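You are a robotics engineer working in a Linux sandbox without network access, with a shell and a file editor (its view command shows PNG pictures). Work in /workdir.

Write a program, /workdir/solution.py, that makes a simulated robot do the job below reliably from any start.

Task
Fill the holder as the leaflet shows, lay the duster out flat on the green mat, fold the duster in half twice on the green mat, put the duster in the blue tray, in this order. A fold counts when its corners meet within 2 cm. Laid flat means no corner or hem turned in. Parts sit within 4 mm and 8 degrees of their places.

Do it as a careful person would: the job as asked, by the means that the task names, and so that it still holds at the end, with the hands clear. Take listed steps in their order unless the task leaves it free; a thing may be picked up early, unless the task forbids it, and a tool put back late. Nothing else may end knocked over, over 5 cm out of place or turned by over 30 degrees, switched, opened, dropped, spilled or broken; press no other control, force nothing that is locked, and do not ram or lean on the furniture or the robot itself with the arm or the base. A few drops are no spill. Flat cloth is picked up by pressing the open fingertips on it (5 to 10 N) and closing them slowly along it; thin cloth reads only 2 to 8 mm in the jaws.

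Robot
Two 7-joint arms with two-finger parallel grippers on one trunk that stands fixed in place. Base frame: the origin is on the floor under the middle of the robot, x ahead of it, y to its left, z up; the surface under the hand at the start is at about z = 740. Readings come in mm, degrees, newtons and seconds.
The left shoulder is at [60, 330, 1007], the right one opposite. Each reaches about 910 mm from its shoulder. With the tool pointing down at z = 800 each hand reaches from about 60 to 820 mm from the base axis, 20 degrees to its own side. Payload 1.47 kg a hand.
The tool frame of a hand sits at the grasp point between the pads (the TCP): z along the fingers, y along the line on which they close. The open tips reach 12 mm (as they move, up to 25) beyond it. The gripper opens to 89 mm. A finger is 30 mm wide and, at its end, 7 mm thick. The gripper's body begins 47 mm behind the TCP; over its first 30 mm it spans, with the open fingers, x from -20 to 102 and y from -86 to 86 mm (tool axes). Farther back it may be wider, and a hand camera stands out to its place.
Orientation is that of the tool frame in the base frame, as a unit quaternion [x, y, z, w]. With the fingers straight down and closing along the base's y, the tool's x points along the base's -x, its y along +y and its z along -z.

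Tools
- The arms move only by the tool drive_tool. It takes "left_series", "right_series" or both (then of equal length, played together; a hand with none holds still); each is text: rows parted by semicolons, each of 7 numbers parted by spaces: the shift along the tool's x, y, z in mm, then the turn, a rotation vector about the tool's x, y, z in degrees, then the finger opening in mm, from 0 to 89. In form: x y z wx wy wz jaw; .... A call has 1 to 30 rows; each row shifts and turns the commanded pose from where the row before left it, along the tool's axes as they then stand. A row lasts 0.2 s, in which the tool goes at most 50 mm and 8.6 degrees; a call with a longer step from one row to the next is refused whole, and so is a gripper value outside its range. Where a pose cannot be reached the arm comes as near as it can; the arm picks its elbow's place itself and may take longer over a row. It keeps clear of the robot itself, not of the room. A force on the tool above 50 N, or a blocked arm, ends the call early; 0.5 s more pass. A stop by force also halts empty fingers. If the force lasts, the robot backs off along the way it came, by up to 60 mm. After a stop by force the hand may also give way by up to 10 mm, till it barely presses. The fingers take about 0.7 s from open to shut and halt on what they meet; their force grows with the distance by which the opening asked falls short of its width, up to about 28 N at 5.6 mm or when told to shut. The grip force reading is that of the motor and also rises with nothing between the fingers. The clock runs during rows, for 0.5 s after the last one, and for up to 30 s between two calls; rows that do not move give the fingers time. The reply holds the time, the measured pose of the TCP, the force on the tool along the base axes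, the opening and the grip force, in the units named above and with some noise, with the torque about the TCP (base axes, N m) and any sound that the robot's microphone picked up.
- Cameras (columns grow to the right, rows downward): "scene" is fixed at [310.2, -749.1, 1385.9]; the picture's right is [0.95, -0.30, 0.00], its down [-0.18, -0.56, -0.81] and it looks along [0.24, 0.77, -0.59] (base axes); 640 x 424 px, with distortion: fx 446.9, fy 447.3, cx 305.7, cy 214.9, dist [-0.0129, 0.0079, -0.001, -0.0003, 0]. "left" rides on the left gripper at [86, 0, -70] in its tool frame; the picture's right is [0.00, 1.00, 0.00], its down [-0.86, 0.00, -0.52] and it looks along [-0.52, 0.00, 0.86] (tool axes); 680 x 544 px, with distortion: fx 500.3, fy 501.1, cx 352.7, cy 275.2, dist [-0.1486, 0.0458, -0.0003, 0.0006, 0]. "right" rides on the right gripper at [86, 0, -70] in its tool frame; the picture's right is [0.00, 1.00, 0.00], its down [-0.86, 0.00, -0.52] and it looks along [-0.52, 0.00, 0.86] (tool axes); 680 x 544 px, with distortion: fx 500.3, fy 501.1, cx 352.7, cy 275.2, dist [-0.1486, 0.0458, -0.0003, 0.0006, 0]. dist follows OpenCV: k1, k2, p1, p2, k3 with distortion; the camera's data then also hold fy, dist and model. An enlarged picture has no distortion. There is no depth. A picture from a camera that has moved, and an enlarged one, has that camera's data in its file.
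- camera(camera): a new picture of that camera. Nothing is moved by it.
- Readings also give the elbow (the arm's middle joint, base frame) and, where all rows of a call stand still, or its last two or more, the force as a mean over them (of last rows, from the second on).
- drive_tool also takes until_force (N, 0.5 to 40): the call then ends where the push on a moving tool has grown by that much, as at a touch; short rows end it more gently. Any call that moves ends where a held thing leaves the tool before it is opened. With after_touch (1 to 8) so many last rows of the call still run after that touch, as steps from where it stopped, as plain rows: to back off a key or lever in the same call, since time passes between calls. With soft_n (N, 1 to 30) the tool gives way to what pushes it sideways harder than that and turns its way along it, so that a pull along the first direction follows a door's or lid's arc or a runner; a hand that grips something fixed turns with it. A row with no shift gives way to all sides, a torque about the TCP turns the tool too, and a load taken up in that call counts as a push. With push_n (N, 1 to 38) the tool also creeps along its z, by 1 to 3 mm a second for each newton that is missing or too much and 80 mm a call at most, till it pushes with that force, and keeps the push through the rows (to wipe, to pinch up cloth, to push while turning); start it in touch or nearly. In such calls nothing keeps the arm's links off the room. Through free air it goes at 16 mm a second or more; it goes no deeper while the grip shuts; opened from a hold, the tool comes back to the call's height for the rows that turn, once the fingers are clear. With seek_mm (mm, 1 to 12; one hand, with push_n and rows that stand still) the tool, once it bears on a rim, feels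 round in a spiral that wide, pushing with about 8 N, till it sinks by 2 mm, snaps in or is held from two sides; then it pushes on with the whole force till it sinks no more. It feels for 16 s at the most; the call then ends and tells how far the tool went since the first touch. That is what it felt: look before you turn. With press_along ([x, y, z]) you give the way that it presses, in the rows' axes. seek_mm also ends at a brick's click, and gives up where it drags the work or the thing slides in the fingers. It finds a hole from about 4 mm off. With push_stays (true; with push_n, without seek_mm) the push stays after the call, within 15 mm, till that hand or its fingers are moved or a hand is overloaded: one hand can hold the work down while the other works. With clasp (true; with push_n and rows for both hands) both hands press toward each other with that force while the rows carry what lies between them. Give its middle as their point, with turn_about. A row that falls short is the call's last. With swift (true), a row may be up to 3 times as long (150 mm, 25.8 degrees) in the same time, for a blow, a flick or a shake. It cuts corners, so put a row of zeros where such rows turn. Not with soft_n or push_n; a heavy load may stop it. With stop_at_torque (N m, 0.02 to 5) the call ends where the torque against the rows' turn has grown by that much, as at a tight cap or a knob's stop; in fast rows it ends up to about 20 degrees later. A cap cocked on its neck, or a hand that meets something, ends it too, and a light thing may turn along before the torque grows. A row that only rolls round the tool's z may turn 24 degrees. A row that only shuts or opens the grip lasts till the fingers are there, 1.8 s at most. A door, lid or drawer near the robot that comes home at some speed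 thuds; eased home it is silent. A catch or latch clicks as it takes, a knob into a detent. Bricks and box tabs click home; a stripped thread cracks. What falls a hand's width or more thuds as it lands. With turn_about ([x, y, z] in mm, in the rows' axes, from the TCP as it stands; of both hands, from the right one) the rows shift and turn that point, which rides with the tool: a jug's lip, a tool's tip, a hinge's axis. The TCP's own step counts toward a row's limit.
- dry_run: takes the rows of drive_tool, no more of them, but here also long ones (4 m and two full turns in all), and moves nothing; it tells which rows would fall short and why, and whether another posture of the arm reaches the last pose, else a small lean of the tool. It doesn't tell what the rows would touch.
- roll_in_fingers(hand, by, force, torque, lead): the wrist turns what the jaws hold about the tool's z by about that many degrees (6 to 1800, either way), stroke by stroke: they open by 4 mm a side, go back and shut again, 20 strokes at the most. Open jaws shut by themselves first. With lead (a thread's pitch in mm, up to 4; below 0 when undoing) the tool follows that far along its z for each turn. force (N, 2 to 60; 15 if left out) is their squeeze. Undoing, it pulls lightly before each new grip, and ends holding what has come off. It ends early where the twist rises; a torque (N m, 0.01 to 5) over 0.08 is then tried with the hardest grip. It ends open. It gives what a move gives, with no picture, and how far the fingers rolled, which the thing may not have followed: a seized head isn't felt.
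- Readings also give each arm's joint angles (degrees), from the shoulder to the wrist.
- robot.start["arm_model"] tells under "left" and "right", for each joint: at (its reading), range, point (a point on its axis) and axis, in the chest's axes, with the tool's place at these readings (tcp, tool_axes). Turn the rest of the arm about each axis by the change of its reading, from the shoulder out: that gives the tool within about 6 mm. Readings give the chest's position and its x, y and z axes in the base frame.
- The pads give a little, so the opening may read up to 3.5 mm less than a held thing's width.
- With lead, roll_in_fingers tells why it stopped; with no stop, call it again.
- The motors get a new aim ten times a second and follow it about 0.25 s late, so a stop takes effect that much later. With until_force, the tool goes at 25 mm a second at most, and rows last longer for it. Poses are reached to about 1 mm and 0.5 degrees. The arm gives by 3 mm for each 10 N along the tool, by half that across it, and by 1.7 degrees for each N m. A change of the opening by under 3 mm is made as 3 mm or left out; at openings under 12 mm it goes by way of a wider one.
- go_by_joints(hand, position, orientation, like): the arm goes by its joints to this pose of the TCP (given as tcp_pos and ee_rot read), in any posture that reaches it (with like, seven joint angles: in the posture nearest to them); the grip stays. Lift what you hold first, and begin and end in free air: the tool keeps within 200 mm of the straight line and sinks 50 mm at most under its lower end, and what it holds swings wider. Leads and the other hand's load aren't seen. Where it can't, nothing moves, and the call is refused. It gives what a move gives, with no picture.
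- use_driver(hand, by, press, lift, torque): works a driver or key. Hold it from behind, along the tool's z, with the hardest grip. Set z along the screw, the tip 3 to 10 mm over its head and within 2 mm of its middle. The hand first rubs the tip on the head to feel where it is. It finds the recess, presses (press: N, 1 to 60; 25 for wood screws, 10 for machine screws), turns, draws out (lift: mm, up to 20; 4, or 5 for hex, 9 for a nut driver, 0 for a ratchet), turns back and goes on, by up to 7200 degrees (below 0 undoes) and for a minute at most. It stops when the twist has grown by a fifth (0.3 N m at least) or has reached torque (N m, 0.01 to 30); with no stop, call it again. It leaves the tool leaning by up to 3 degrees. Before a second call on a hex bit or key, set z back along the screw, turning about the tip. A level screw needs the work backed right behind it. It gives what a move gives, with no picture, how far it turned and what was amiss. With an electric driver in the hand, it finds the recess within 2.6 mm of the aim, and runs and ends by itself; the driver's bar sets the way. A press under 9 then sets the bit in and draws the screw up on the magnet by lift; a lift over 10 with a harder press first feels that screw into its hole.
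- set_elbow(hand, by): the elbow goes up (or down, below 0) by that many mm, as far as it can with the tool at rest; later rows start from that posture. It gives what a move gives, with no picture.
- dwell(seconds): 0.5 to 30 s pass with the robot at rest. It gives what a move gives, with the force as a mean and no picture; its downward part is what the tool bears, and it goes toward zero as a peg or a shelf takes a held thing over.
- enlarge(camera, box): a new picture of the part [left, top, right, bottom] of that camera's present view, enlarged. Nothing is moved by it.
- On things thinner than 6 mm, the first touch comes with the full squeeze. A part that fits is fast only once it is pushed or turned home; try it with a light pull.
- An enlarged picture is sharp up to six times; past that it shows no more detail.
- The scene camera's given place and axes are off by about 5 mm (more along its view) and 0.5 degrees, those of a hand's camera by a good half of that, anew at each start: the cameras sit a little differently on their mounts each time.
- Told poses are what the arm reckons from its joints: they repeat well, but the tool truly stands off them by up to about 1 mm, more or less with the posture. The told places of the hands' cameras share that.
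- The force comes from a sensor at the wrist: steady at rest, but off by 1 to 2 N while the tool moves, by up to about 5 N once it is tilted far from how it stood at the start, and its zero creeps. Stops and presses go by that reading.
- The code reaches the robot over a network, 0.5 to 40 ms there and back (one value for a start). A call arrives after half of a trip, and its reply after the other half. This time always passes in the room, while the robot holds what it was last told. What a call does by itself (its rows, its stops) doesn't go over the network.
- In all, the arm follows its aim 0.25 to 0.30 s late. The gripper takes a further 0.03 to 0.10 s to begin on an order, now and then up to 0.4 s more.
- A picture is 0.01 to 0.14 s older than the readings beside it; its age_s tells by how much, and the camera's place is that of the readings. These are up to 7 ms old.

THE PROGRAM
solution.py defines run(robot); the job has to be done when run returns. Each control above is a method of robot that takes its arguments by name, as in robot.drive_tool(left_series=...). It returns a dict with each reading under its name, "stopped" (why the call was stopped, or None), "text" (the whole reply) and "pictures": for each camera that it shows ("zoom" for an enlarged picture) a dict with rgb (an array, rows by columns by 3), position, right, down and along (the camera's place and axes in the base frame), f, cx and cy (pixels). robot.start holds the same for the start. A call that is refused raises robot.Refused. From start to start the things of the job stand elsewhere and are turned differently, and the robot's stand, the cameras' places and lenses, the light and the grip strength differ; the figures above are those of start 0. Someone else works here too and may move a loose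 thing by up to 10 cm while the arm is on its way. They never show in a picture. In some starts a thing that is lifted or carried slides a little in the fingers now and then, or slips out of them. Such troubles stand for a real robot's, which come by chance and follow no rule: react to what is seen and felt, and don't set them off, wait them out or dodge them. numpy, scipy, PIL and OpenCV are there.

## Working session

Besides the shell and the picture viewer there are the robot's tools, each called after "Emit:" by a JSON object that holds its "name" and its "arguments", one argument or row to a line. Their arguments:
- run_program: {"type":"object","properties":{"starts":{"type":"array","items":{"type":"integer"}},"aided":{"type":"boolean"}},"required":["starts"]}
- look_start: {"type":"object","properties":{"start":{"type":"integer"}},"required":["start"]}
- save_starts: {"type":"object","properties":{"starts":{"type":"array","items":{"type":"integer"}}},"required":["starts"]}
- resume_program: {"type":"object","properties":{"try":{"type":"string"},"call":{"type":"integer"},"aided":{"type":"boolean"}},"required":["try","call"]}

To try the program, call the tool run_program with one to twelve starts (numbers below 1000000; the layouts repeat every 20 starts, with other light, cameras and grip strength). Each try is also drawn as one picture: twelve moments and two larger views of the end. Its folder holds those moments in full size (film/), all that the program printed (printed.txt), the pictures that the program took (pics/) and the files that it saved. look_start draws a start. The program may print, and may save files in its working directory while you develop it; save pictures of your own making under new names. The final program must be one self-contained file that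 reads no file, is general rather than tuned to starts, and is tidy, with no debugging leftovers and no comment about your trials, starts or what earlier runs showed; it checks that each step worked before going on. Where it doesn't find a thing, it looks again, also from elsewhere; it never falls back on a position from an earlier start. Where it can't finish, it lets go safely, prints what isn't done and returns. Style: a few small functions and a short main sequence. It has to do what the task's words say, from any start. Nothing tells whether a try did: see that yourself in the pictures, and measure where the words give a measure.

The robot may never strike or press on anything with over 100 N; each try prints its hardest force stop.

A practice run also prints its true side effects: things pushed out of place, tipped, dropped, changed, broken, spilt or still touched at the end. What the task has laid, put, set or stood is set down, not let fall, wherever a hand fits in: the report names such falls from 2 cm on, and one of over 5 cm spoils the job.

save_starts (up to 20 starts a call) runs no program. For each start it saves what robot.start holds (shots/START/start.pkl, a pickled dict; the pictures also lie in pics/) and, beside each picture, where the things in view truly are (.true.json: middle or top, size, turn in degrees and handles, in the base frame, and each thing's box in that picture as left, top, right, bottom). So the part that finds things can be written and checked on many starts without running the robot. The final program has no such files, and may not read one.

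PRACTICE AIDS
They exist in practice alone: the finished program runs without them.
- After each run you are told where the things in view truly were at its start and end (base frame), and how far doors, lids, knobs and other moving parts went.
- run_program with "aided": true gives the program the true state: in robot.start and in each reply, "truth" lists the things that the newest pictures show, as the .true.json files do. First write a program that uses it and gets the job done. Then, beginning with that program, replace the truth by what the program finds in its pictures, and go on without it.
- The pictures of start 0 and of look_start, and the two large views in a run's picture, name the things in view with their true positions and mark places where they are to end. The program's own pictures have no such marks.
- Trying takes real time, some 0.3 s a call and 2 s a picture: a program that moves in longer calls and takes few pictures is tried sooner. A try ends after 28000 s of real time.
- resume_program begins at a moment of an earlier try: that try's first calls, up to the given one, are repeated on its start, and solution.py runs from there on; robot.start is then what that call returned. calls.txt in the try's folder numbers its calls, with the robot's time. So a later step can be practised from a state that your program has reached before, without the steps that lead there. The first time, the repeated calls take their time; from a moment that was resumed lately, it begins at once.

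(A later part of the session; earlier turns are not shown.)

```bash
cd /workdir; ls; wc -l src/*; cat src/1_head.py src/2_vision.py
```

```text
base.py
build.sh
last.sh
mont.py
pics
runs
shots
solution.py
src
start0
t1.py
t2.py
t3.py
util.py
v
  135 src/1_head.py
  268 src/2_vision.py
  151 src/3_arms.py
  325 src/4_holder.py
   67 src/dev.py
    5 src/x.py
  951 total
"""Fill the wooden holder, then lay the duster flat, fold it twice and put it in the tray.

Lengths are in mm and angles in degrees, in the robot's base frame. A hand's pose is
(x, y, z, yaw, lean, roll), with the fingers straight down where lean and roll are 0.
"""
from collections import namedtuple
from itertools import combinations, permutations, product

import cv2
import numpy as np
from scipy import ndimage
from scipy.optimize import least_squares
from scipy.spatial import cKDTree
from scipy.spatial.transform import Rotation

UP = np.array([0.0, 0.0, 1.0])
SIDE = {"left": 1, "right": -1}
OPEN = 89
CAMERA = np.array([86.0, 0.0, -70.0])
PLUMB_LEAN = -31
TABLE_Z, MAT_Z, HOLDER_Z = 740.0, 742.0, 768.0
MAT_SIZE, TRAY_SIZE, HOLDER_SIZE = (340, 340), (190, 190), (232, 58)
HOLE_DEPTH, HOLE_PLAY = 19, 0.8

# A part is a stack of bands: (bottom, top, bottom radius, top radius, colour).
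Part = namedtuple("Part", "name hole radius height grip_height key bands")
PARTS = (
    Part("spray bottle", -92, 17, 114, 67, 1,
         ((0, 20, 17, 17, "white"), (20, 68, 17, 17, "blue"), (68, 78, 17, 17, "white"),
          (78, 90, 17, 9, "white"), (90, 102, 9, 9, "black"), (102, 114, 6.5, 6.5, "white"))),
    Part("glue stick", -47, 11, 88, 74, 2,
         ((0, 12, 10.5, 10.5, "purple"), (12, 64, 11, 11, "white"), (64, 88, 10.7, 10.7, "purple"))),
    Part("grease pot", 3, 22, 48, 42, 1, ((0, 36, 22, 22, "cream"), (36, 48, 22.3, 22.3, "red"))),
    Part("oil bottle", 56, 14, 98, 48, 3,
         ((0, 23, 14, 14, "yellow"), (23, 54, 14, 14, "green"), (54, 58, 14, 14, "yellow"),
          (58, 68, 14, 7, "yellow"), (68, 76, 7.3, 7.3, "green"), (76, 98, 7.3, 2, "green"))),
    Part("nozzle tube", 97, 8, 64, 52, 0, ((0, 51, 8, 8, "yellow"), (51, 64, 8, 8, "black"))),
)

Flat = namedtuple("Flat", "centre yaw size")
Stance = namedtuple("Stance", "foot axis")


class Unfinished(Exception):
    """A step could not be done."""


# ---------------------------------------------------------------- geometry

def unit(v):
    return v / np.maximum(np.linalg.norm(v, axis=-1, keepdims=True), 1e-9)


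def length(v):
    return np.linalg.norm(v, axis=-1)


def wrap(angle):
    return (angle + 180) % 360 - 180


def heading(angle):
    angle = np.radians(angle)
    return np.stack([np.cos(angle), np.sin(angle), np.zeros_like(angle)], axis=-1)


def bearing(v):
    return np.degrees(np.arctan2(v[..., 1], v[..., 0]))


def at_height(point, z):
    return np.array([point[0], point[1], z], float)


def ramp(value, zero, one):
    return np.clip((value - zero) / (one - zero), 0, 1)


def grid(centre, half, step):
    """Level square grid of points, indexed [x, y]."""
    ticks = np.arange(-half, half + step / 2, step)
    x, y = np.meshgrid(ticks, ticks, indexing="ij")
    return centre + np.stack([x, y, np.zeros_like(x)], axis=-1)


def corners_of(flat):
    signs = np.array([[1, 1], [-1, 1], [-1, -1], [1, -1]])
    return flat.centre + (signs * flat.size / 2) @ heading([flat.yaw, flat.yaw + 90])


def outside(flat, points):
    """Level distance of points from a rectangle, below 0 inside it."""
    over = np.abs((points - flat.centre) @ heading([flat.yaw, flat.yaw + 90]).T) - np.divide(flat.size, 2)
    return length(np.maximum(over, 0)) + np.minimum(over.max(axis=-1), 0)


def ring(axis, count):
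    """Unit vectors all round an axis."""
    u = unit(np.cross(axis, UP if abs(axis[2]) < 0.7 else [1.0, 0, 0]))
    return heading(np.arange(count) * 360 / count)[:, :2] @ [u, np.cross(axis, u)]


def tool_axes(pose):
    """Rotation matrix whose columns are the tool's axes."""
    yaw, lean, roll = pose[-3:]
    return Rotation.from_euler("ZYX", [yaw, -lean, roll], degrees=True).as_matrix() * [-1, 1, -1]


def pose_with(tool_point, place, yaw, lean=0, roll=0):
    """The pose that brings a point given in the tool frame to a place."""
    return np.array([*(place - tool_axes((yaw, lean, roll)) @ tool_point), yaw, lean, roll])


def shifted(pose, shift):
    return np.array([*(pose[:3] + shift), *pose[3:]])


def tip_reach(jaw):
    """How far the fingertips stand beyond the TCP at an opening."""
    return np.sqrt(55 ** 2 - (jaw / 2 - 9) ** 2) - 30


def finger_boxes(jaw):
    """The fingers as boxes (x range, y range, z range) in the tool frame."""
    tip, inner = tip_reach(jaw), jaw / 2
    return [((-wide, wide), (side * inner, side * (inner + thick)), (tip - back, tip - front))
            for side in (1, -1)
            for wide, thick, front, back in ((15, 7, 0, 20), (15, 13, 20, 42), (13, 22, 42, 54), (13, 34, 54, 72))]


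def box_points(box, step):
    ticks = [np.linspace(a, b, int(abs(b - a) / step) + 2) for a, b in box]
    return np.stack(np.meshgrid(*ticks), axis=-1).reshape(-1, 3)


# ---------------------------------------------------------------- pictures

def white_of(rgb):
    """The colour of the white table in a picture that shows much of it."""
    red, green, blue = np.moveaxis(cv2.blur(rgb, (5, 5)).astype(float), -1, 0)
    pale = (green > 100) & (red < 250) & (red > 0.93 * green) & (blue > 0.68 * red) & (blue < 1.04 * red)
    return np.median(rgb[pale], axis=0) if pale.sum() > 500 else np.full(3, 170.0)


def colour_maps(rgb):
    """How well each pixel of a white-balanced picture matches each named colour, from 0 to 1."""
    hue, sat, val = np.moveaxis(cv2.cvtColor(rgb, cv2.COLOR_RGB2HSV), -1, 0)

    def near(middle, spread):
        return ramp(np.abs(wrap(hue - middle)), spread + 10, spread)

    timber = near(42, 10) * ramp(sat, 0.11, 0.17) * ramp(sat, 0.42, 0.32) * val
    brightest = np.maximum(cv2.dilate(timber, np.ones((31, 31))), 0.4)
    return {
        "white": ramp(sat, 0.32, 0.2) * ramp(val, 0.25, 0.45),
        "black": ramp(sat * val, 0.16, 0.07) * (0.3 * ramp(val, 1.1, 0.8) + 0.7 * ramp(val, 0.6, 0.3)),
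        "cream": near(60, 30) * ramp(sat, 0.5, 0.38) * ramp(val, 0.15, 0.3),
        "red": near(0, 12) * ramp(sat, 0.15, 0.35),
        "yellow": near(46, 14) * ramp(sat, 0.33, 0.5),
        "green": near(135, 12) * ramp(sat, 0.38, 0.54),
        "mat": near(147, 18) * ramp(sat, 0.1, 0.22),
        "blue": near(216, 12) * ramp(sat, 0.1, 0.28) * ramp(val, 0.2, 0.45),
        "purple": near(259, 14) * ramp(sat, 0.2, 0.36),
        "wood": ramp(timber / brightest, 0.6, 0.9),
    }


class Picture:
    """A hand camera's picture with its geometry, its colours and the part not hidden by the fingers."""

    def __init__(self, shot, white, pose, jaw):
        self.eye = np.array(shot["position"])
        self.axes = np.array([shot["right"], shot["down"], shot["along"]])
        self.focal = np.array([shot["f"], shot.get("fy", shot["f"])])
        self.middle = np.array([shot["cx"], shot["cy"]])
        self.dist = np.array(shot.get("dist", np.zeros(5)), float)
        self.rgb = cv2.GaussianBlur((shot["rgb"] / white).astype(np.float32), (0, 0), 0.8)
        self.colours = colour_maps(self.rgb)
        self.clear = np.ones(self.rgb.shape[:2], np.float32)
        for box in finger_boxes(jaw):
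            corners = self.pixels(pose[:3] + box_points(box, 100) @ tool_axes(pose).T)
            hull = cv2.convexHull(corners.astype(np.int32))
            cv2.fillConvexPoly(self.clear, hull, 0)
            cv2.polylines(self.clear, [hull], True, 0, 24)

    def pixels(self, points):
        local = (points - self.eye) @ self.axes.T
        depth = np.maximum(local[..., 2], 1e-3)
        x, y = np.clip(local[..., 0] / depth, -2, 2), np.clip(local[..., 1] / depth, -2, 2)
        k1, k2, p1, p2, k3 = self.dist
        r2 = x * x + y * y
        gain = 1 + r2 * (k1 + r2 * (k2 + r2 * k3))
        bent = [x * gain + 2 * p1 * x * y + p2 * (r2 + 2 * x * x), y * gain + 2 * p2 * x * y + p1 * (r2 + 2 * y * y)]
        return np.stack(bent, axis=-1) * self.focal + self.middle

    def on_level(self, point, z):
        """Where the line of sight through a point meets the height z."""
        return self.eye + (point - self.eye) * (z - self.eye[2]) / (point[2] - self.eye[2])


def sample(image, pixels):
    return ndimage.map_coordinates(image, [pixels[..., 1], pixels[..., 0]], order=1)


def colour_at(pictures, colour, points):
    """The mean match of a colour at points, and whether any picture shows them."""
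    total, count = 0, 0
    for picture in pictures:
        pixels = picture.pixels(points)
        clear = sample(picture.clear, pixels)
        total, count = total + clear * sample(picture.colours[colour], pixels), count + clear
    return total / np.maximum(count, 1e-3), count > 0.5


def find_edges(picture, pixels, normals, colours, reach):
    """Along each outward normal, the offset at which its colour ends, and how clear that edge is."""
    offsets = np.arange(-reach - 3, reach + 3.1, 0.5)
    lines = pixels[:, None] + offsets[:, None] * normals[:, None]
    match = np.zeros(lines.shape[:2])
    for colour in set(colours):
        match[colours == colour] = sample(picture.colours[colour], lines[colours == colour])
    tone = np.sqrt(np.stack([sample(picture.rgb[..., k], lines) for k in range(3)], axis=-1) + 0.02)
    clear = sample(picture.clear, lines)
    ends = np.clip(match[:, :-12] - match[:, 12:], 0, 0.5) * 2 * clear[:, :-12] * clear[:, 12:]
    strength, offsets = ends * length(tone[:, 8:-4] - tone[:, 4:-8]), offsets[6:-6]
    peak = offsets[np.argmax(strength * np.exp(-0.5 * (offsets / reach) ** 2), axis=1)]
    strength = strength * (np.abs(offsets - peak[:, None]) <= 1.5)
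    weight = strength ** 3 + 1e-12
    return weight @ offsets / weight.sum(axis=1), ramp(strength.max(axis=1), 0.015, 0.06)


def fit_edges(pictures, outline, place, slack, reaches):
    """Fit a model's outline to colour edges; give its parameters and the share of edges that agree.

    outline(picture, parameters) gives model points, outward picture normals and inner colours;
    place(parameters, model points) gives base points; slack is each parameter's likely size.
    """
    parameters = np.zeros(len(slack))
    for reach in reaches:
        found = []
        for picture in pictures:
            points, normals, colours = outline(picture, parameters)
            placed = place(parameters, points)
            pixels = picture.pixels(placed)
            span = np.ceil(max(2, reach * picture.focal[0] / length(placed - picture.eye).mean()))
            offsets, weights = find_edges(picture, pixels, normals, colours, span)
            found.append((picture, points, normals, pixels + offsets[:, None] * normals, weights))
        weights = np.concatenate([entry[-1] for entry in found])

        def misses(trial):
            return np.concatenate([((picture.pixels(place(trial, points)) - edges) * normals).sum(axis=1)
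                                   for picture, points, normals, edges, _ in found])

        def residuals(trial):
            tolerance = max(0.7, span / 5)
            miss = misses(trial) / tolerance
            return np.r_[weights * tolerance * np.sign(miss) * np.sqrt(np.log1p(miss ** 2)), trial / slack]

        parameters = least_squares(residuals, parameters, x_scale=slack, max_nfev=15).x
    shown = sum(sample(picture.clear, edges).sum() for picture, _, _, edges, _ in found)
    return parameters, (weights * (np.abs(misses(parameters)) < 1.5)).sum() / max(shown, 40)


# ---------------------------------------------------------------- finding the rigid things

def find_flat(pictures, colour, size, z, yaws, holes=()):
    """The rectangle of a colour and size that fits best, and its score from 0 to 1."""
    step = 3
    points = grid(np.array([520.0, 0, z]), 690, step)[100:-70]
    match, seen = colour_at(pictures, colour, points)
    evidence = ((2 * match - 1) * seen).astype(np.float32)
    patch = grid(np.zeros(3), step * int((np.hypot(*size) / 2 + 30) / step), step)
    best = (None, -1)
    for yaw in yaws:
        gap = outside(Flat(np.zeros(3), yaw, size), patch)
        body, rest = gap < 0, (gap > 6) & (gap < 22)
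        for along, radius in holes:
            hole = length(patch - along * heading(yaw)) < radius
            body, rest = body & ~hole, rest | hole
        kernel = (0.6 * body / body.sum() - 0.4 * rest / rest.sum()).astype(np.float32)
        score = cv2.filter2D(evidence, -1, kernel, borderType=cv2.BORDER_CONSTANT)
        index = np.unravel_index(np.argmax(score), score.shape)
        if score[index] > best[1]:
            best = (Flat(points[index], yaw, size), score[index])
    return best


def fit_flat(pictures, colour, flat, holes=(), lift=0.2, reaches=(8, 4, 2)):
    """Refine a rectangle on its edges; give it and the share of edges that agree."""
    corners = corners_of(Flat(np.zeros(3), 0, flat.size))
    points, outward = [], []
    for a, b in zip(corners, np.roll(corners, -1, axis=0)):
        points.append(np.linspace(a, b, int(length(b - a) / 3))[1:-1])
        outward.append(np.tile(unit(np.cross(b - a, UP)), (len(points[-1]), 1)))
    for along, radius in holes:
        outward.append(-ring(UP, int(3 * radius)))
        points.append([along, 0, 0] - radius * outward[-1])
    points, outward = np.vstack(points), np.vstack(outward)

    def place(change, model):
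        turn = Rotation.from_euler("z", flat.yaw + change[3], degrees=True)
        return flat.centre + change[:3] + turn.apply(model)

    def outline(picture, change):
        normals = picture.pixels(place(change, points + outward)) - picture.pixels(place(change, points))
        return points, unit(normals), np.full(len(points), colour)

    change, share = fit_edges(pictures, outline, place, np.array([20, 20, lift, 10]), reaches)
    return Flat(flat.centre + change[:3], flat.yaw + change[3], flat.size), share


def holes_of(parts):
    return [(part.hole, part.radius + HOLE_PLAY) for part in parts]


def part_scores(pictures, part, feet, axis):
    """How well the pictures show the part with its foot at each of these places, from 0 to 1."""
    around = ring(axis, 12)
    top = part.bands[-1]
    faces = [band + (False,) for band in part.bands] + [(top[1], top[1], top[3], 0, top[4], False)]
    low, high, _, _, colour = part.bands[part.key]
    faces.append((low, high, part.radius + 6, part.radius + 6, colour, True))
    hits, areas = {}, {}
    for low, high, wide, narrow, colour, beside in faces:
        points = np.vstack([axis * (low + t * (high - low)) + around * (wide + t * (narrow - wide))
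                            for t in (0.3, 0.7)])
        normals = np.tile(around * (high - low) + axis * (wide - narrow), (2, 1)) * (wide + narrow) / 8
        for picture in pictures:
            placed = feet[:, None] + points
            pixels = picture.pixels(placed)
            area = (unit(picture.eye - placed) * normals).sum(axis=-1)
            match = sample(picture.colours[colour], pixels)
            if beside:
                area, match = 30.0 * (np.abs(area) < 0.2 * length(normals)), 1 - match
            area = np.maximum(area, 0) * sample(picture.clear, pixels)
            hits[colour, beside] = hits.get((colour, beside), 0) + (area * match).sum(axis=1)
            areas[colour, beside] = areas.get((colour, beside), 0) + area.sum(axis=1)
    doubt = {key: 0.0 if key == (part.bands[part.key][4], False) else 0.6 for key in hits}
    shares = [(hits[key] + 30 * doubt[key]) / (areas[key] + 30) for key in hits]
    return np.prod(shares, axis=0) ** (1 / len(shares))


def fit_part(pictures, part, stance, lift, tilt, reaches=(4, 2, 1)):
    """Refine a stance on the outlines of the part's bands; give it and the share that agree."""
    around = ring(stance.axis, 48)
    pivot = stance.axis * part.grip_height

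    def turn(change):
        return Rotation.from_rotvec(change[3:] @ around[[0, 12]], degrees=True)

    def place(change, model):
        return stance.foot + pivot + change[:3] + turn(change).apply(model - pivot)

    def outline(picture, change):
        level = (picture.eye - stance.foot) @ stance.axis
        points, normals, colours, nearer = [], [], [], []
        for low, high, wide, narrow, colour in sorted(part.bands, key=lambda band: abs(band[0] + band[1] - 2 * level)):
            rims = np.vstack([stance.axis * low + around * wide, stance.axis * high + around * narrow])
            pixels = picture.pixels(place(change, rims)).astype(np.float32)
            hull = cv2.convexHull(pixels, returnPoints=False).ravel()
            for a, b in zip(hull, np.roll(hull, -1)):
                run = pixels[b] - pixels[a]
                count = 1 + int(length(run) / 6)
                for t in (np.arange(count) + 0.5) / count:
                    if all(cv2.pointPolygonTest(other, tuple(pixels[a] + t * run), True) < -2 for other in nearer):
                        points.append(rims[a] + t * (rims[b] - rims[a]))
                        normals.append([run[1], -run[0]])
                        colours.append(colour)
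            nearer.append(pixels[hull])
        return np.array(points), unit(np.array(normals)), np.array(colours)

    change, share = fit_edges(pictures, outline, place, np.array([20, 20, lift, tilt, tilt]), reaches)
    return Stance(place(change, np.zeros(3)), turn(change).apply(stance.axis)), share


def find_part(pictures, part, spots, axes):
    """The stance that fits best with the part's middle over one of these spots, and its score."""
    low, high, _, _, colour = part.bands[part.key]
    spreads = [cv2.dilate(picture.colours[colour] * picture.clear, np.ones((25, 25))) for picture in pictures]
    leads = []
    for axis in axes:
        feet = spots + UP * rest_height(part, axis) - axis * part.height / 2
        marked = [sample(spread, picture.pixels(feet + axis * (low + high) / 2))
                  for spread, picture in zip(spreads, pictures)]
        feet = feet[np.max(marked, axis=0) > 0.6]
        scores = part_scores(pictures, part, feet, axis) if len(feet) else np.zeros(1)
        for _ in range(3):
            if scores.max() > 0.35:
                leads.append((scores.max(), Stance(feet[np.argmax(scores)], axis)))
                scores[length(feet - leads[-1][1].foot) < 20] = 0
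    best = (None, 0)
    for score, stance in sorted(leads, key=lambda lead: -lead[0])[:5]:
        stance, share = fit_part(pictures, part, stance, 0.2, 0.3 if abs(stance.axis[2]) > 0.7 else 5)
        if score * np.sqrt(share) > best[1]:
            best = (stance, score * np.sqrt(share))
    return best


def rest_height(part, axis):
    """How high the middle of a part is over the surface that it rests on."""
    return abs(axis[2]) * part.height / 2 + length(axis[:2]) * part.radius
```

```bash
cd /workdir; cat src/3_arms.py src/dev.py src/x.py build.sh
```

```text
# ---------------------------------------------------------------- the arms

def shoulder(hand):
    return np.array([60.0, 330.0 * SIDE[hand], 1007.0])


def other(hand):
    return "left" if hand == "right" else "right"


def easy_yaw(hand, place):
    """The yaw at which the wrist is in the middle of its range."""
    return bearing(place[:3] - shoulder(hand)) + 180 * SIDE[hand]


def strain(hand, pose):
    """How awkward a pose is for an arm; over 100 it is out of reach."""
    along = tool_axes(pose)[:, 2]
    span = pose[:3] - 247 * along - shoulder(hand)
    stretch = np.hypot(span @ along, length(np.cross(span, along)) - 76)
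    twist = abs(wrap(pose[3] - easy_yaw(hand, pose[:3] - 247 * along)))
    return (max(0, stretch - 560) / 5 + 100 * (stretch > 635) + max(0, 300 - stretch) / 2
            + twist / 15 + 10 * max(0, twist - 150))


def clearance(pose, jaw, obstacles):
    """The gap between the gripper and a cloud of points."""
    knuckles = 68 + jaw / 5
    boxes = np.array(finger_boxes(jaw) + [
        ((-11, 11), (-knuckles, knuckles), (-80, -38)), ((-24, 24), (-64, 64), (-80, -47)),
        ((-38, 38), (-60, 60), (-250, -80)), ((68, 106), (-22, 22), (-110, -58)), ((-70, 0), (-21, 21), (-150, -88))])
    local = (obstacles[length(obstacles - pose[:3]) < 200] - pose[:3]) @ tool_axes(pose)
    over = np.abs(local[:, None] - boxes.mean(axis=2)) - np.ptp(boxes, axis=2) / 2
    return (length(np.maximum(over, 0)) + np.minimum(over.max(axis=2), 0)).min(initial=100)


def crowding(pose, jaw, obstacles):
    """A cost for coming near things; over 100 the gripper would touch them."""
    gap = clearance(pose, jaw, obstacles)
    return max(0, 20 - gap) + 10 * max(0, 8 - gap)


def view_pose(hand, eye, yaw=180):
    """A pose within reach from which the camera looks down from eye, or from near it at the same spot."""
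    back = unit(at_height(shoulder(hand), eye[2]) - eye)
    for retreat in range(0, 400, 20):
        slant = np.degrees(np.arctan2(retreat * back @ heading(yaw), eye[2] - TABLE_Z))
        pose = pose_with(CAMERA, eye + retreat * back, yaw, PLUMB_LEAN - slant)
        if strain(hand, pose) < 100:
            break
    return pose


class Arms:
    """Moves the two hands through poses and takes their pictures."""

    def __init__(self, robot):
        self.robot = robot
        self.state = robot.dwell(seconds=0.5)
        self.jaws = dict.fromkeys(SIDE, OPEN)
        self.white = {}

    def pose(self, hand):
        place = np.array(self.state[hand + "_tcp_pos"])
        axes = Rotation.from_quat(self.state[hand + "_ee_rot"]).as_matrix()
        yaw, pitch, roll = Rotation.from_matrix(axes * [-1, 1, -1]).as_euler("ZYX", degrees=True)
        about = easy_yaw(hand, place) + SIDE[hand] * self.state[hand + "_joint angles"][6]
        return np.array([*place, about + wrap(yaw - about), -pitch, roll])

    def opening(self, hand):
        return float(np.clip(self.state[hand + "_opening"], 0, OPEN))

    def force(self, hand):
        return np.array(self.state.get(hand + "_mean force", self.state[hand + "_force"]))

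    def drive(self, rows, **options):
        """Play rows for one or both hands; tell whether they ran to their end."""
        count = len(next(iter(rows.values())))
        for part in np.array_split(np.arange(count), -(-count // 30)):
            series = {hand + "_series": ";".join(" ".join(f"{value:.3f}" for value in steps[k]) for k in part)
                      for hand, steps in rows.items()}
            self.state = self.robot.drive_tool(**series, **options)
            if self.state["stopped"]:
                return False
        return True

    def move(self, paths, speed=230, jaw=None, settle=0, **options):
        """Take each hand through its poses, in step with the other; tell whether they got there."""
        routes = {}
        for hand, path in paths.items():
            route = np.vstack([self.pose(hand), path])
            for pose in route[1:]:
                pose[3] = easy_yaw(hand, pose) + wrap(pose[3] - easy_yaw(hand, pose))
            routes[hand] = route
            self.jaws[hand] = self.jaws[hand] if jaw is None else jaw
        legs = np.diff(list(routes.values()), axis=1)
        needed = np.maximum(length(legs[..., :3]) / (0.2 * speed),
                            np.minimum(np.abs(legs[..., 3:]).sum(axis=-1), 1.3 * length(legs[..., 3:])) / 8.4)
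        times = np.r_[0, np.cumsum(needed.max(axis=0) + 1e-6)]
        ticks = np.linspace(0, times[-1], int(times[-1]) + 2)
        rows = {}
        for hand, route in routes.items():
            poses = np.stack([np.interp(ticks, times, column) for column in route.T], axis=1)
            poses = np.vstack([poses] + [poses[-1]] * settle)
            rows[hand] = [[*((b[:3] - a[:3]) @ tool_axes(a)),
                           *Rotation.from_matrix(tool_axes(a).T @ tool_axes(b)).as_rotvec(degrees=True),
                           self.jaws[hand]] for a, b in zip(poses, poses[1:])]
        return self.drive(rows, **options)

    def shift(self, hands, by, **options):
        return self.move({hand: shifted(self.pose(hand), by) for hand in hands}, **options)

    def grip(self, hands, jaw, steps=1, **options):
        rows = {hand: [[0] * 6 + [width] for width in [*np.linspace(self.opening(hand), jaw, steps + 1)[1:], jaw]]
                for hand in hands}
        self.jaws.update(dict.fromkeys(hands, jaw))
        return self.drive(rows, **options)

    def press_down(self, hand, force, rows, **options):
        down = (-UP @ tool_axes(self.pose(hand))).tolist()
        return self.drive({hand: [[0] * 6 + [self.jaws[hand]]] * rows}, push_n=force, press_along=down, **options)

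    def travel(self, poses, height=920, **options):
        """Go to poses by a way that stays over a height."""
        paths = {}
        for hand, goal in poses.items():
            ends = [self.pose(hand), goal]
            paths[hand] = [shifted(end, UP * max(0, height - end[2])) for end in ends] + [goal]
        return self.move(paths, **options)

    def travel_alone(self, hand, pose, **options):
        """Go to a pose while the other hand makes room."""
        return self.travel({hand: pose, other(hand): self.rest_pose(other(hand))}, **options)

    @staticmethod
    def rest_pose(hand):
        return np.array([430, 400 * SIDE[hand], 1060, 180, -15, 0], float)

    def look(self, hand):
        shot = self.robot.camera(camera=hand)["pictures"][hand]
        if hand not in self.white:
            self.white[hand] = white_of(shot["rgb"])
        return Picture(shot, self.white[hand], self.pose(hand), self.opening(hand))

    def look_with_both(self, centre, height, apart=190, yaw=180):
        """Pictures from both hands, side by side over a place."""
        self.travel({hand: view_pose(hand, at_height(centre, TABLE_Z + height) + [0, side * apart, 0], side * yaw)
                     for hand, side in SIDE.items()}, jaw=OPEN, settle=1)
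        return [self.look(hand) for hand in SIDE]



# ================================================================ DEV HOOKS
import pickle, time, builtins, functools
np.set_printoptions(suppress=True, linewidth=250, precision=1)
class Dev:
    t0 = time.time(); truth = {}; n = 0; clock = 0; calls = 0; arms = None
def fmt(v):
    if isinstance(v, Picture): return 'pic%d' % v.n
    if isinstance(v, Part): return v.name
    if isinstance(v, (float, np.floating)): return '%.2f' % v
    if isinstance(v, np.ndarray): return str(np.round(v, 2 if np.abs(v).max(initial=0) <= 1 else 1).tolist()).replace(' ', '') if v.size < 20 else 'arr%s' % (v.shape,)
    if isinstance(v, (tuple, list)): return '(' + ' '.join(fmt(x) for x in v[:8]) + ')'
    if isinstance(v, dict): return '{' + ' '.join(fmt(k) + ':' + fmt(x) for k, x in v.items()) + '}'
    return str(v) if isinstance(v, (str, int, bool, np.bool_, np.integer, type(None))) else '.'
def log(*a):
    with open('log.txt', 'a') as f: builtins.print('%4.0f %5.1f #%d' % (time.time() - Dev.t0, Dev.clock, Dev.calls), *[fmt(x) for x in a], file=f)
class Spy:
    def __init__(s, r):
        s.r = r; s.start = r.start; s.Refused = r.Refused
        for t in r.start.get('truth', []): Dev.truth[t['name']] = t
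    def __getattr__(s, name):
        def call(**kw):
            r = getattr(s.r, name)(**kw); Dev.calls += 1
            Dev.clock = r.get('clock', Dev.clock)
            for t in r.get('truth', []): Dev.truth[t['name']] = t
            if name == 'camera': Dev.shot = r['pictures'][kw['camera']]
            if name == 'drive_tool':
                extra = {k: str(v)[:110] for k, v in r.items() if k not in ('stopped', 'text', 'clock', 'truth', 'pictures') and not k.startswith(('stopped', 'left_', 'right_', 'chest', 'left joints', 'right joints'))}
                for h in SIDE:
                    if h + '_series' in kw:
                        y, p, ro = Rotation.from_matrix(Rotation.from_quat(r[h + '_ee_rot']).as_matrix() * [-1, 1, -1]).as_euler('ZYX', degrees=True)
                        log('  mv', h[0], np.array([*r[h + '_tcp_pos'], y, -p, ro]), 'F', np.array(r[h + '_force']), 'w', r[h + '_opening'], 'q', np.round(r[h + '_joint angles']).astype(int), *[k for k in kw if 'series' not in k])
                st = r['stopped'] or ''
                if 'as much as was asked' in st: log('  mv touch')
                elif st: log('  STOP', st[:200])
                if extra: log('  NOTE', extra)
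            return r
        return call
_look = Arms.look
def look(self, hand):
    p = _look(self, hand); Dev.n += 1; p.n = Dev.n
    shot = dict(Dev.shot); shot['rgb'] = cv2.imencode('.jpg', shot['rgb'][:, :, ::-1], [cv2.IMWRITE_JPEG_QUALITY, 97, cv2.IMWRITE_JPEG_SAMPLING_FACTOR, cv2.IMWRITE_JPEG_SAMPLING_FACTOR_444])[1]
    with open('pics.pkl', 'ab') as f: pickle.dump(dict(n=p.n, hand=hand, shot=shot, white=self.white[hand], pose=self.pose(hand), jaw=self.opening(hand), truth=dict(Dev.truth), clock=Dev.clock), f)
    return p
Arms.look = look
def trace(*names):
    for name in names:
        owner, _, attr = name.rpartition('.')
        f = getattr(globals()[owner], attr) if owner else globals().get(name)
        if f is None: continue
        def g(*a, _f=f, _n=attr, **k):
            r = _f(*a, **k); log(_n, *[x for x in a if not isinstance(x, (Arms, Table))], '->', r); return r
        if owner: setattr(globals()[owner], attr, g)
        else: globals()[name] = g
def snap(arms, centre, half=200):
    if not hasattr(Dev, 'sc'): Dev.sc = arms.robot.start.get('pictures', {}).get('scene') or arms.robot.camera(camera='scene')['pictures']['scene']
    c = Dev.sc
    q = np.array([c['right'], c['down'], c['along']]) @ (np.array(centre) - c['position'])
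    u, v, k = c['cx'] + c['f'] * q[0] / q[2], c['cy'] + c['f'] * q[1] / q[2], half * c['f'] / q[2]
    try: arms.robot.enlarge(camera='scene', box=[int(max(0, u - 1.5 * k)), int(max(0, v - k)), int(min(640, u + 1.5 * k)), int(min(424, v + k))])
    except arms.robot.Refused: pass
def true_cloth(tag=''):
    d = Dev.truth.get('duster')
    if not d: return
    c = np.array(d['own_corners'])
    log('TRUE', tag, c.astype(int), 'open', d['lies_open'], 'top', d['top_z'], 'sides', length(c - np.roll(c, -1, 0)).round().astype(int))
    return c
trace('find_part', 'fit_flat', 'plan_transfer', 'take', 'see_held', 'aim_at_hole', 'insert', 'seat', 'turn_up', 'check_holder', 'Table.see_holder')
def run(robot):
    arms = Arms(Spy(robot)); table = Table()
    fill_holder(arms, table)
    log('DONE')
#!/bin/bash
cd /workdir; cat src/[1-9]_*.py src/dev.py src/${1:-x}.py > solution.py && python3 -c "import solution" && date
```

```bash
cd /workdir; cat src/4_holder.py
```

```text
# ---------------------------------------------------------------- what is on the table

UPRIGHT = [UP]
FALLEN = [-UP, *heading(np.arange(0, 360, 12))]


class Table:
    """Where the rigid things were last seen."""

    def __init__(self):
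        self.mat = self.tray = self.holder = None
        self.stances = {}
        self.seated = set()
        self.heap = np.zeros((0, 3))

    def hole(self, part):
        return self.holder.centre + part.hole * heading(self.holder.yaw)

    def stance(self, part):
        return Stance(self.hole(part) - HOLE_DEPTH * UP, UP) if part in self.seated else self.stances.get(part)

    def spots(self, centre, half):
        """Places on the table round a centre."""
        spots = grid(at_height(centre, MAT_Z), half, 3).reshape(-1, 3)
        return spots[spots[:, 0] > self.mat.centre[0] - MAT_SIZE[0] / 2 - 25]

    def obstacles(self, but=None):
        """A cloud of points on the things that the hands must not touch."""
        clouds = [self.heap]
        for flat, depth in ((self.holder, 24), (self.tray, 16)):
            half = np.divide(flat.size, 2)
            block = box_points(((-half[0], half[0]), (-half[1], half[1]), (-depth, 2)), 8)
            walls = block[(np.abs(block[:, :2]) > half - 1).any(axis=1) | (flat is self.holder)]
            clouds.append(flat.centre + walls @ [heading(flat.yaw), heading(flat.yaw + 90), UP])
        for part in PARTS:
            stance = self.stance(part)
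            if stance and part != but:
                clouds += [stance.foot + stance.axis * level + ring(stance.axis, 16) * radius
                           for low, high, wide, narrow, _ in part.bands
                           for level, radius in np.linspace((low, wide), (high, narrow), int((high - low) / 8) + 2)]
        return np.vstack(clouds)

    def see_holder(self, pictures):
        holes = holes_of(set(PARTS) - self.seated)
        yaws = self.holder.yaw + np.arange(-72, 73, 4) if self.seated else np.arange(0, 360, 4)
        flat, score = find_flat(pictures, "wood", HOLDER_SIZE, HOLDER_Z, yaws, holes_of(PARTS))
        fits = [fit_flat(pictures, "wood", flat._replace(yaw=flat.yaw + flip), holes)
                for flip in ((0,) if self.seated else (0, 180))]
        flat, share = max(fits, key=lambda fit: fit[1])
        found = score > 0.35 and share > 0.2
        self.holder = flat if found else self.holder
        return found

    def see_square(self, pictures, colour, size, z):
        flat, score = find_flat(pictures, colour, size, z, np.arange(-45, 45, 3))
        return fit_flat(pictures, colour, flat)[0] if score > 0.55 else None

    def see_part(self, pictures, part, spots):
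        stance, score = find_part(pictures, part, spots, UPRIGHT)
        if score < 0.6:
            stance, score = max((stance, score), find_part(pictures, part, spots, FALLEN), key=lambda fit: fit[1])
        self.stances[part] = stance if score > 0.38 else None
        return self.stances[part]

    def see_heap(self, pictures):
        points = grid(at_height(self.mat.centre, MAT_Z + 15), 540, 6)
        match, _ = colour_at(pictures, "yellow", points)
        self.heap = points[ndimage.binary_opening(match > 0.6, iterations=3)] + 15 * UP


def survey(arms, table):
    """Find the mat, the tray, the holder and the loose parts, from as many places as it takes."""
    pictures = []
    if table.mat is None:
        for x in (520, 400, 640):
            pictures += arms.look_with_both(np.array([x, 0, 0]), 550)
            table.mat = table.see_square(pictures, "mat", MAT_SIZE, MAT_Z)
            if table.mat:
                break
        else:
            raise Unfinished("the green mat was not found")
    for ahead, height, apart in ((30, 470, 160), (130, 500, 200), (-40, 500, 260), (60, 550, 330)):
        pictures = pictures[-2:] + arms.look_with_both(table.mat.centre + [ahead, 0, 0], height, apart)
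        table.tray = table.see_square(pictures, "blue", TRAY_SIZE, TABLE_Z + 20) or table.tray
        table.see_heap(pictures)
        missing = [part.name for part in PARTS if part not in table.seated
                   and not table.see_part(pictures, part, table.spots(table.mat.centre, 420))]
        missing += ["holder"] * (not table.see_holder(pictures)) + ["blue tray"] * (not table.tray)
        if not missing:
            return
    raise Unfinished("not found: " + ", ".join(missing))


# ---------------------------------------------------------------- filling the holder

PAD = np.array([0.0, 0.0, 12.0])


def best_pose(hand, place, lean, jaw, obstacles, yaws=range(0, 360, 10)):
    """The cost and the pose of the best way to bring the pads to a place."""
    poses = [pose_with(PAD, place, yaw, lean) for yaw in yaws]
    costs = [max(strain(hand, pose), strain(hand, shifted(pose, 110 * UP))) for pose in poses]
    costs = [cost + (crowding(pose, jaw, obstacles) if cost < 100 else 200) for cost, pose in zip(costs, poses)]
    return min(costs), poses[np.argmin(costs)]


def plan_transfer(table, part, goal):
    """The cost, hand, opening, grasp pose and end pose of the best way to stand a part at goal."""
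    stance, obstacles = table.stance(part), table.obstacles(but=part)
    plans = []
    for hand, lean, spare in product(SIDE, (-20, -30, -8), (22, 10)):
        jaw = 2 * part.radius + spare
        taking, grasp = best_pose(hand, stance.foot + stance.axis * part.grip_height, lean, jaw, obstacles)
        putting, end = best_pose(hand, goal + UP * part.grip_height, lean, 2 * part.radius + 8, obstacles)
        plans.append((taking + putting + abs(lean + 20) - spare / 2, hand, jaw, grasp, end))
    return min(plans, key=lambda plan: plan[0])


def look_at_part(arms, table, part, hand, yaw):
    """Look closely at where a part was last seen; tell whether it is still about there."""
    before = table.stance(part)
    middle = before.foot + before.axis * part.height / 2
    eye = at_height(middle, 1030) - 45 * heading(yaw)
    arms.travel_alone(hand, view_pose(hand, eye, yaw), jaw=OPEN, settle=1)
    after = table.see_part([arms.look(hand)], part, table.spots(middle, 120))
    return bool(after) and length(after.foot - before.foot) < 20 and after.axis @ before.axis > 0.9


def holds(arms, hand, part):
    return abs(arms.opening(hand) - 2 * part.radius) < 4


def let_go(arms, hand, part):
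    arms.grip([hand], 2 * part.radius + 8)
    arms.shift([hand], 70 * UP, speed=120)


def take(arms, hand, part, jaw, grasp, headroom):
    """Close the fingers on a part; tell whether they hold it."""
    arms.travel_alone(hand, shifted(grasp, headroom * UP), jaw=jaw, height=905)
    if arms.move({hand: grasp}, speed=40, until_force=4):
        arms.grip([hand], 2 * part.radius - 8, steps=2)
        if holds(arms, hand, part):
            arms.jaws[hand] = 0
            return True
        arms.grip([hand], jaw)
    arms.shift([hand], 90 * UP, speed=120)
    return False


def see_held(arms, hand, part, held, picture, lift):
    """The stance in the tool frame of a held part, fitted from a guess, and how well it fits."""
    pose = arms.pose(hand)
    axes = tool_axes(pose)
    guess = Stance(pose[:3] + axes @ held.foot, axes @ held.axis)
    stance, share = fit_part([picture], part, guess, lift, 1.0, (5, 2.5, 1, 1))
    return Stance((stance.foot - pose[:3]) @ axes, stance.axis @ axes), share


def carrying_height(table, part, start, end):
    """The height at which a part's foot passes over all that is near its way."""
    obstacles = table.obstacles(but=part)
    gaps, _ = cKDTree(np.linspace(start[:2], end[:2], 60)).query(obstacles[:, :2])
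    under_part = obstacles[gaps < part.radius + 30, 2].max(initial=MAT_Z)
    under_hand = obstacles[gaps < 130, 2].max(initial=MAT_Z) - part.grip_height
    return max(under_part, under_hand) + 20


def carry(arms, table, hand, part, end, clear):
    """Carry the held part to a given height over its end pose; tell whether it is still held."""
    start = arms.pose(hand)
    height = carrying_height(table, part, start, end) + part.grip_height + PAD[2]
    return arms.travel({hand: shifted(end, clear * UP)}, height, speed=170, settle=1) and holds(arms, hand, part)


def set_down(arms, table, hand, part, end):
    if carry(arms, table, hand, part, end, 25):
        arms.move({hand: shifted(end, -12 * UP)}, speed=20, until_force=2.5)
    let_go(arms, hand, part)


def free_spot(table, part):
    """A place on the mat with room round it, which both hands reach."""
    spots = grid(table.mat.centre, 120, 15).reshape(-1, 3)
    room, _ = cKDTree(table.obstacles(but=part)[:, :2]).query(spots[:, :2])
    return at_height(spots[np.argmax(np.minimum(room, 120) - length(spots[:, :2] - [430, 0]) / 8)], MAT_Z)


def turn_up(arms, table, part):
    """Bring a fallen part one step nearer to standing: into free room, or a quarter turn up."""
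    stance, obstacles, spot = table.stance(part), table.obstacles(but=part), free_spot(table, part)
    lying = abs(stance.axis[2]) < 0.7
    along = min(part.grip_height, part.height / 2 + 10) if lying else part.height / 2
    place, jaw = stance.foot + stance.axis * along, 2 * part.radius + 20
    yaws = [bearing(stance.axis)] if lying else range(0, 360, 10)
    plans = []
    for hand in SIDE:
        raised = UP * max(0, 22 - part.radius)
        taking, grasp = best_pose(hand, place + raised, -50, jaw, obstacles, yaws)
        putting, end = best_pose(hand, spot + UP * (along if lying else part.radius), 40, jaw, obstacles)
        plans.append((taking + putting, hand, grasp, end))
        if lying:
            raised = UP * max(0, 16 - part.radius)
            for flip in (0, 180):
                taking, grasp = best_pose(hand, place + raised, 0, jaw, obstacles, [yaws[0] + flip])
                turns = easy_yaw(hand, spot) + flip + np.arange(-50, 51, 10)
                putting, end = best_pose(hand, spot + UP * part.radius + raised, 0, jaw, obstacles, turns)
                plans.append((taking + putting + 70, hand, grasp, end))
    cost, hand, grasp, end = min(plans, key=lambda plan: plan[0])
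    if cost > 250:
        raise Unfinished(f"the {part.name} has fallen where it cannot be picked up")
    if look_at_part(arms, table, part, hand, easy_yaw(hand, place)):
        now = table.stance(part)
        grasp = shifted(grasp, at_height(now.foot + now.axis * along - place, 0))
        if take(arms, hand, part, jaw, grasp, 2 * part.radius + 15):
            set_down(arms, table, hand, part, end)


def aim_at_hole(arms, table, hand, part):
    """Fit the holder in a close picture; give that picture and the part's hole, or None if it is gone."""
    picture = arms.look(hand)
    holes = holes_of(set(PARTS) - table.seated)
    flat, share = fit_flat([picture], "wood", table.holder, holes, 2.0, (7, 3, 1.2, 1.2))
    if share < 0.3 or abs(flat.centre[2] - HOLDER_Z) > 10:
        return picture, None
    hole = picture.on_level(flat.centre + part.hole * heading(flat.yaw), HOLDER_Z)
    table.holder = flat._replace(centre=hole - part.hole * heading(flat.yaw))
    return picture, hole


def insert(arms, table, hand, part, held, end):
    """Lower the held part into its hole, aiming by the hand's camera; tell whether it went home."""
    for attempt in range(4):
        for clear in (14, 3):
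            picture, hole = aim_at_hole(arms, table, hand, part)
            if hole is None or not holds(arms, hand, part):
                return False
            now, share = see_held(arms, hand, part, held, picture, 0.5)
            if share > 0.4 and (attempt % 2 or length(now.foot - held.foot) > 2):
                held = now
            upright = np.degrees(np.arctan2(-held.axis[0], -held.axis[2]))
            lean = upright if abs(upright - end[4]) > 2.5 else end[4]
            rim = pose_with(held.foot, hole, end[3], lean)
            arms.move({hand: shifted(rim, clear * UP)}, speed=25, settle=1, until_force=4)
        arms.move({hand: [shifted(rim, 1 * UP), shifted(rim, -26 * UP)]}, speed=15, until_force=3)
        if rim[2] - arms.pose(hand)[2] < 15:
            arms.press_down(hand, 4, 8)
        if rim[2] - arms.pose(hand)[2] < 6 and attempt >= 2:
            arms.press_down(hand, 5, 4, seek_mm=3)
        if rim[2] - arms.pose(hand)[2] > 9:
            return holds(arms, hand, part)
        arms.move({hand: shifted(rim, 22 * UP)}, speed=60, settle=1)
    return False


def look_at_holder(arms, table, hand):
    """Find the holder anew with one hand, which may be holding a part."""
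    pictures = []
    for aside in (0, 90 * SIDE[hand]):
        eye = at_height(table.holder.centre, 1150) + [-50, aside, 0]
        arms.travel({hand: view_pose(hand, eye)}, height=960, speed=170, settle=1)
        pictures.append(arms.look(hand))
        if table.see_holder(pictures):
            return True
    return False


def seat(arms, table, part):
    """One go at standing an upright part in its hole."""
    cost, hand, jaw, grasp, end = plan_transfer(table, part, table.hole(part) - HOLE_DEPTH * UP)
    direct = cost < 150
    if not direct:
        cost, hand, jaw, grasp, end = plan_transfer(table, part, free_spot(table, part))
    if not look_at_part(arms, table, part, hand, grasp[3]):
        return
    stance = table.stance(part)
    grasp = pose_with(PAD, stance.foot + stance.axis * part.grip_height, *grasp[3:])
    if not take(arms, hand, part, jaw, grasp, part.height - part.grip_height + 22):
        return
    axes = tool_axes(grasp)
    held = Stance((stance.foot - grasp[:3]) @ axes, stance.axis @ axes)
    held, _ = see_held(arms, hand, part, held, arms.look(hand), 0.2)
    for _ in range(2 if direct else 0):
        if carry(arms, table, hand, part, end, HOLE_DEPTH + 30) and insert(arms, table, hand, part, held, end):
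            let_go(arms, hand, part)
            table.seated.add(part)
            return
        if not holds(arms, hand, part) or not look_at_holder(arms, table, hand):
            break
        place = table.hole(part) + UP * (part.grip_height - HOLE_DEPTH)
        cost, end = best_pose(hand, place, grasp[4], 2 * part.radius + 8, table.obstacles(but=part))
        if cost > 150:
            break
    if holds(arms, hand, part):
        place = free_spot(table, part) + UP * part.grip_height
        set_down(arms, table, hand, part, best_pose(hand, place, grasp[4], jaw, table.obstacles(but=part))[1])


def check_holder(arms, table):
    """Look at the filled holder and keep as seated only the parts that are seen home in it."""
    pictures = arms.look_with_both(table.holder.centre - [90, 0, 0], 330, 130)
    table.see_holder(pictures)
    for part in list(table.seated):
        home, on_top = (find_part(pictures, part, grid(table.hole(part) - depth * UP, 6, 3).reshape(-1, 3), UPRIGHT)[1]
                        for depth in (HOLE_DEPTH, 0))
        if home < max(0.3, on_top):
            table.seated.remove(part)


def fill_holder(arms, table):
    """Stand the parts in their holes, in the leaflet's order."""
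    survey(arms, table)
    for _ in range(25):
        part = next(part for part in PARTS if part not in table.seated)
        (seat if table.stance(part).axis[2] > 0.9 else turn_up)(arms, table, part)
        if len(table.seated) == len(PARTS):
            check_holder(arms, table)
            if len(table.seated) == len(PARTS):
                return
            survey(arms, table)
        elif part not in table.seated:
            survey(arms, table)
    raise Unfinished("a part would not go into its hole")
```

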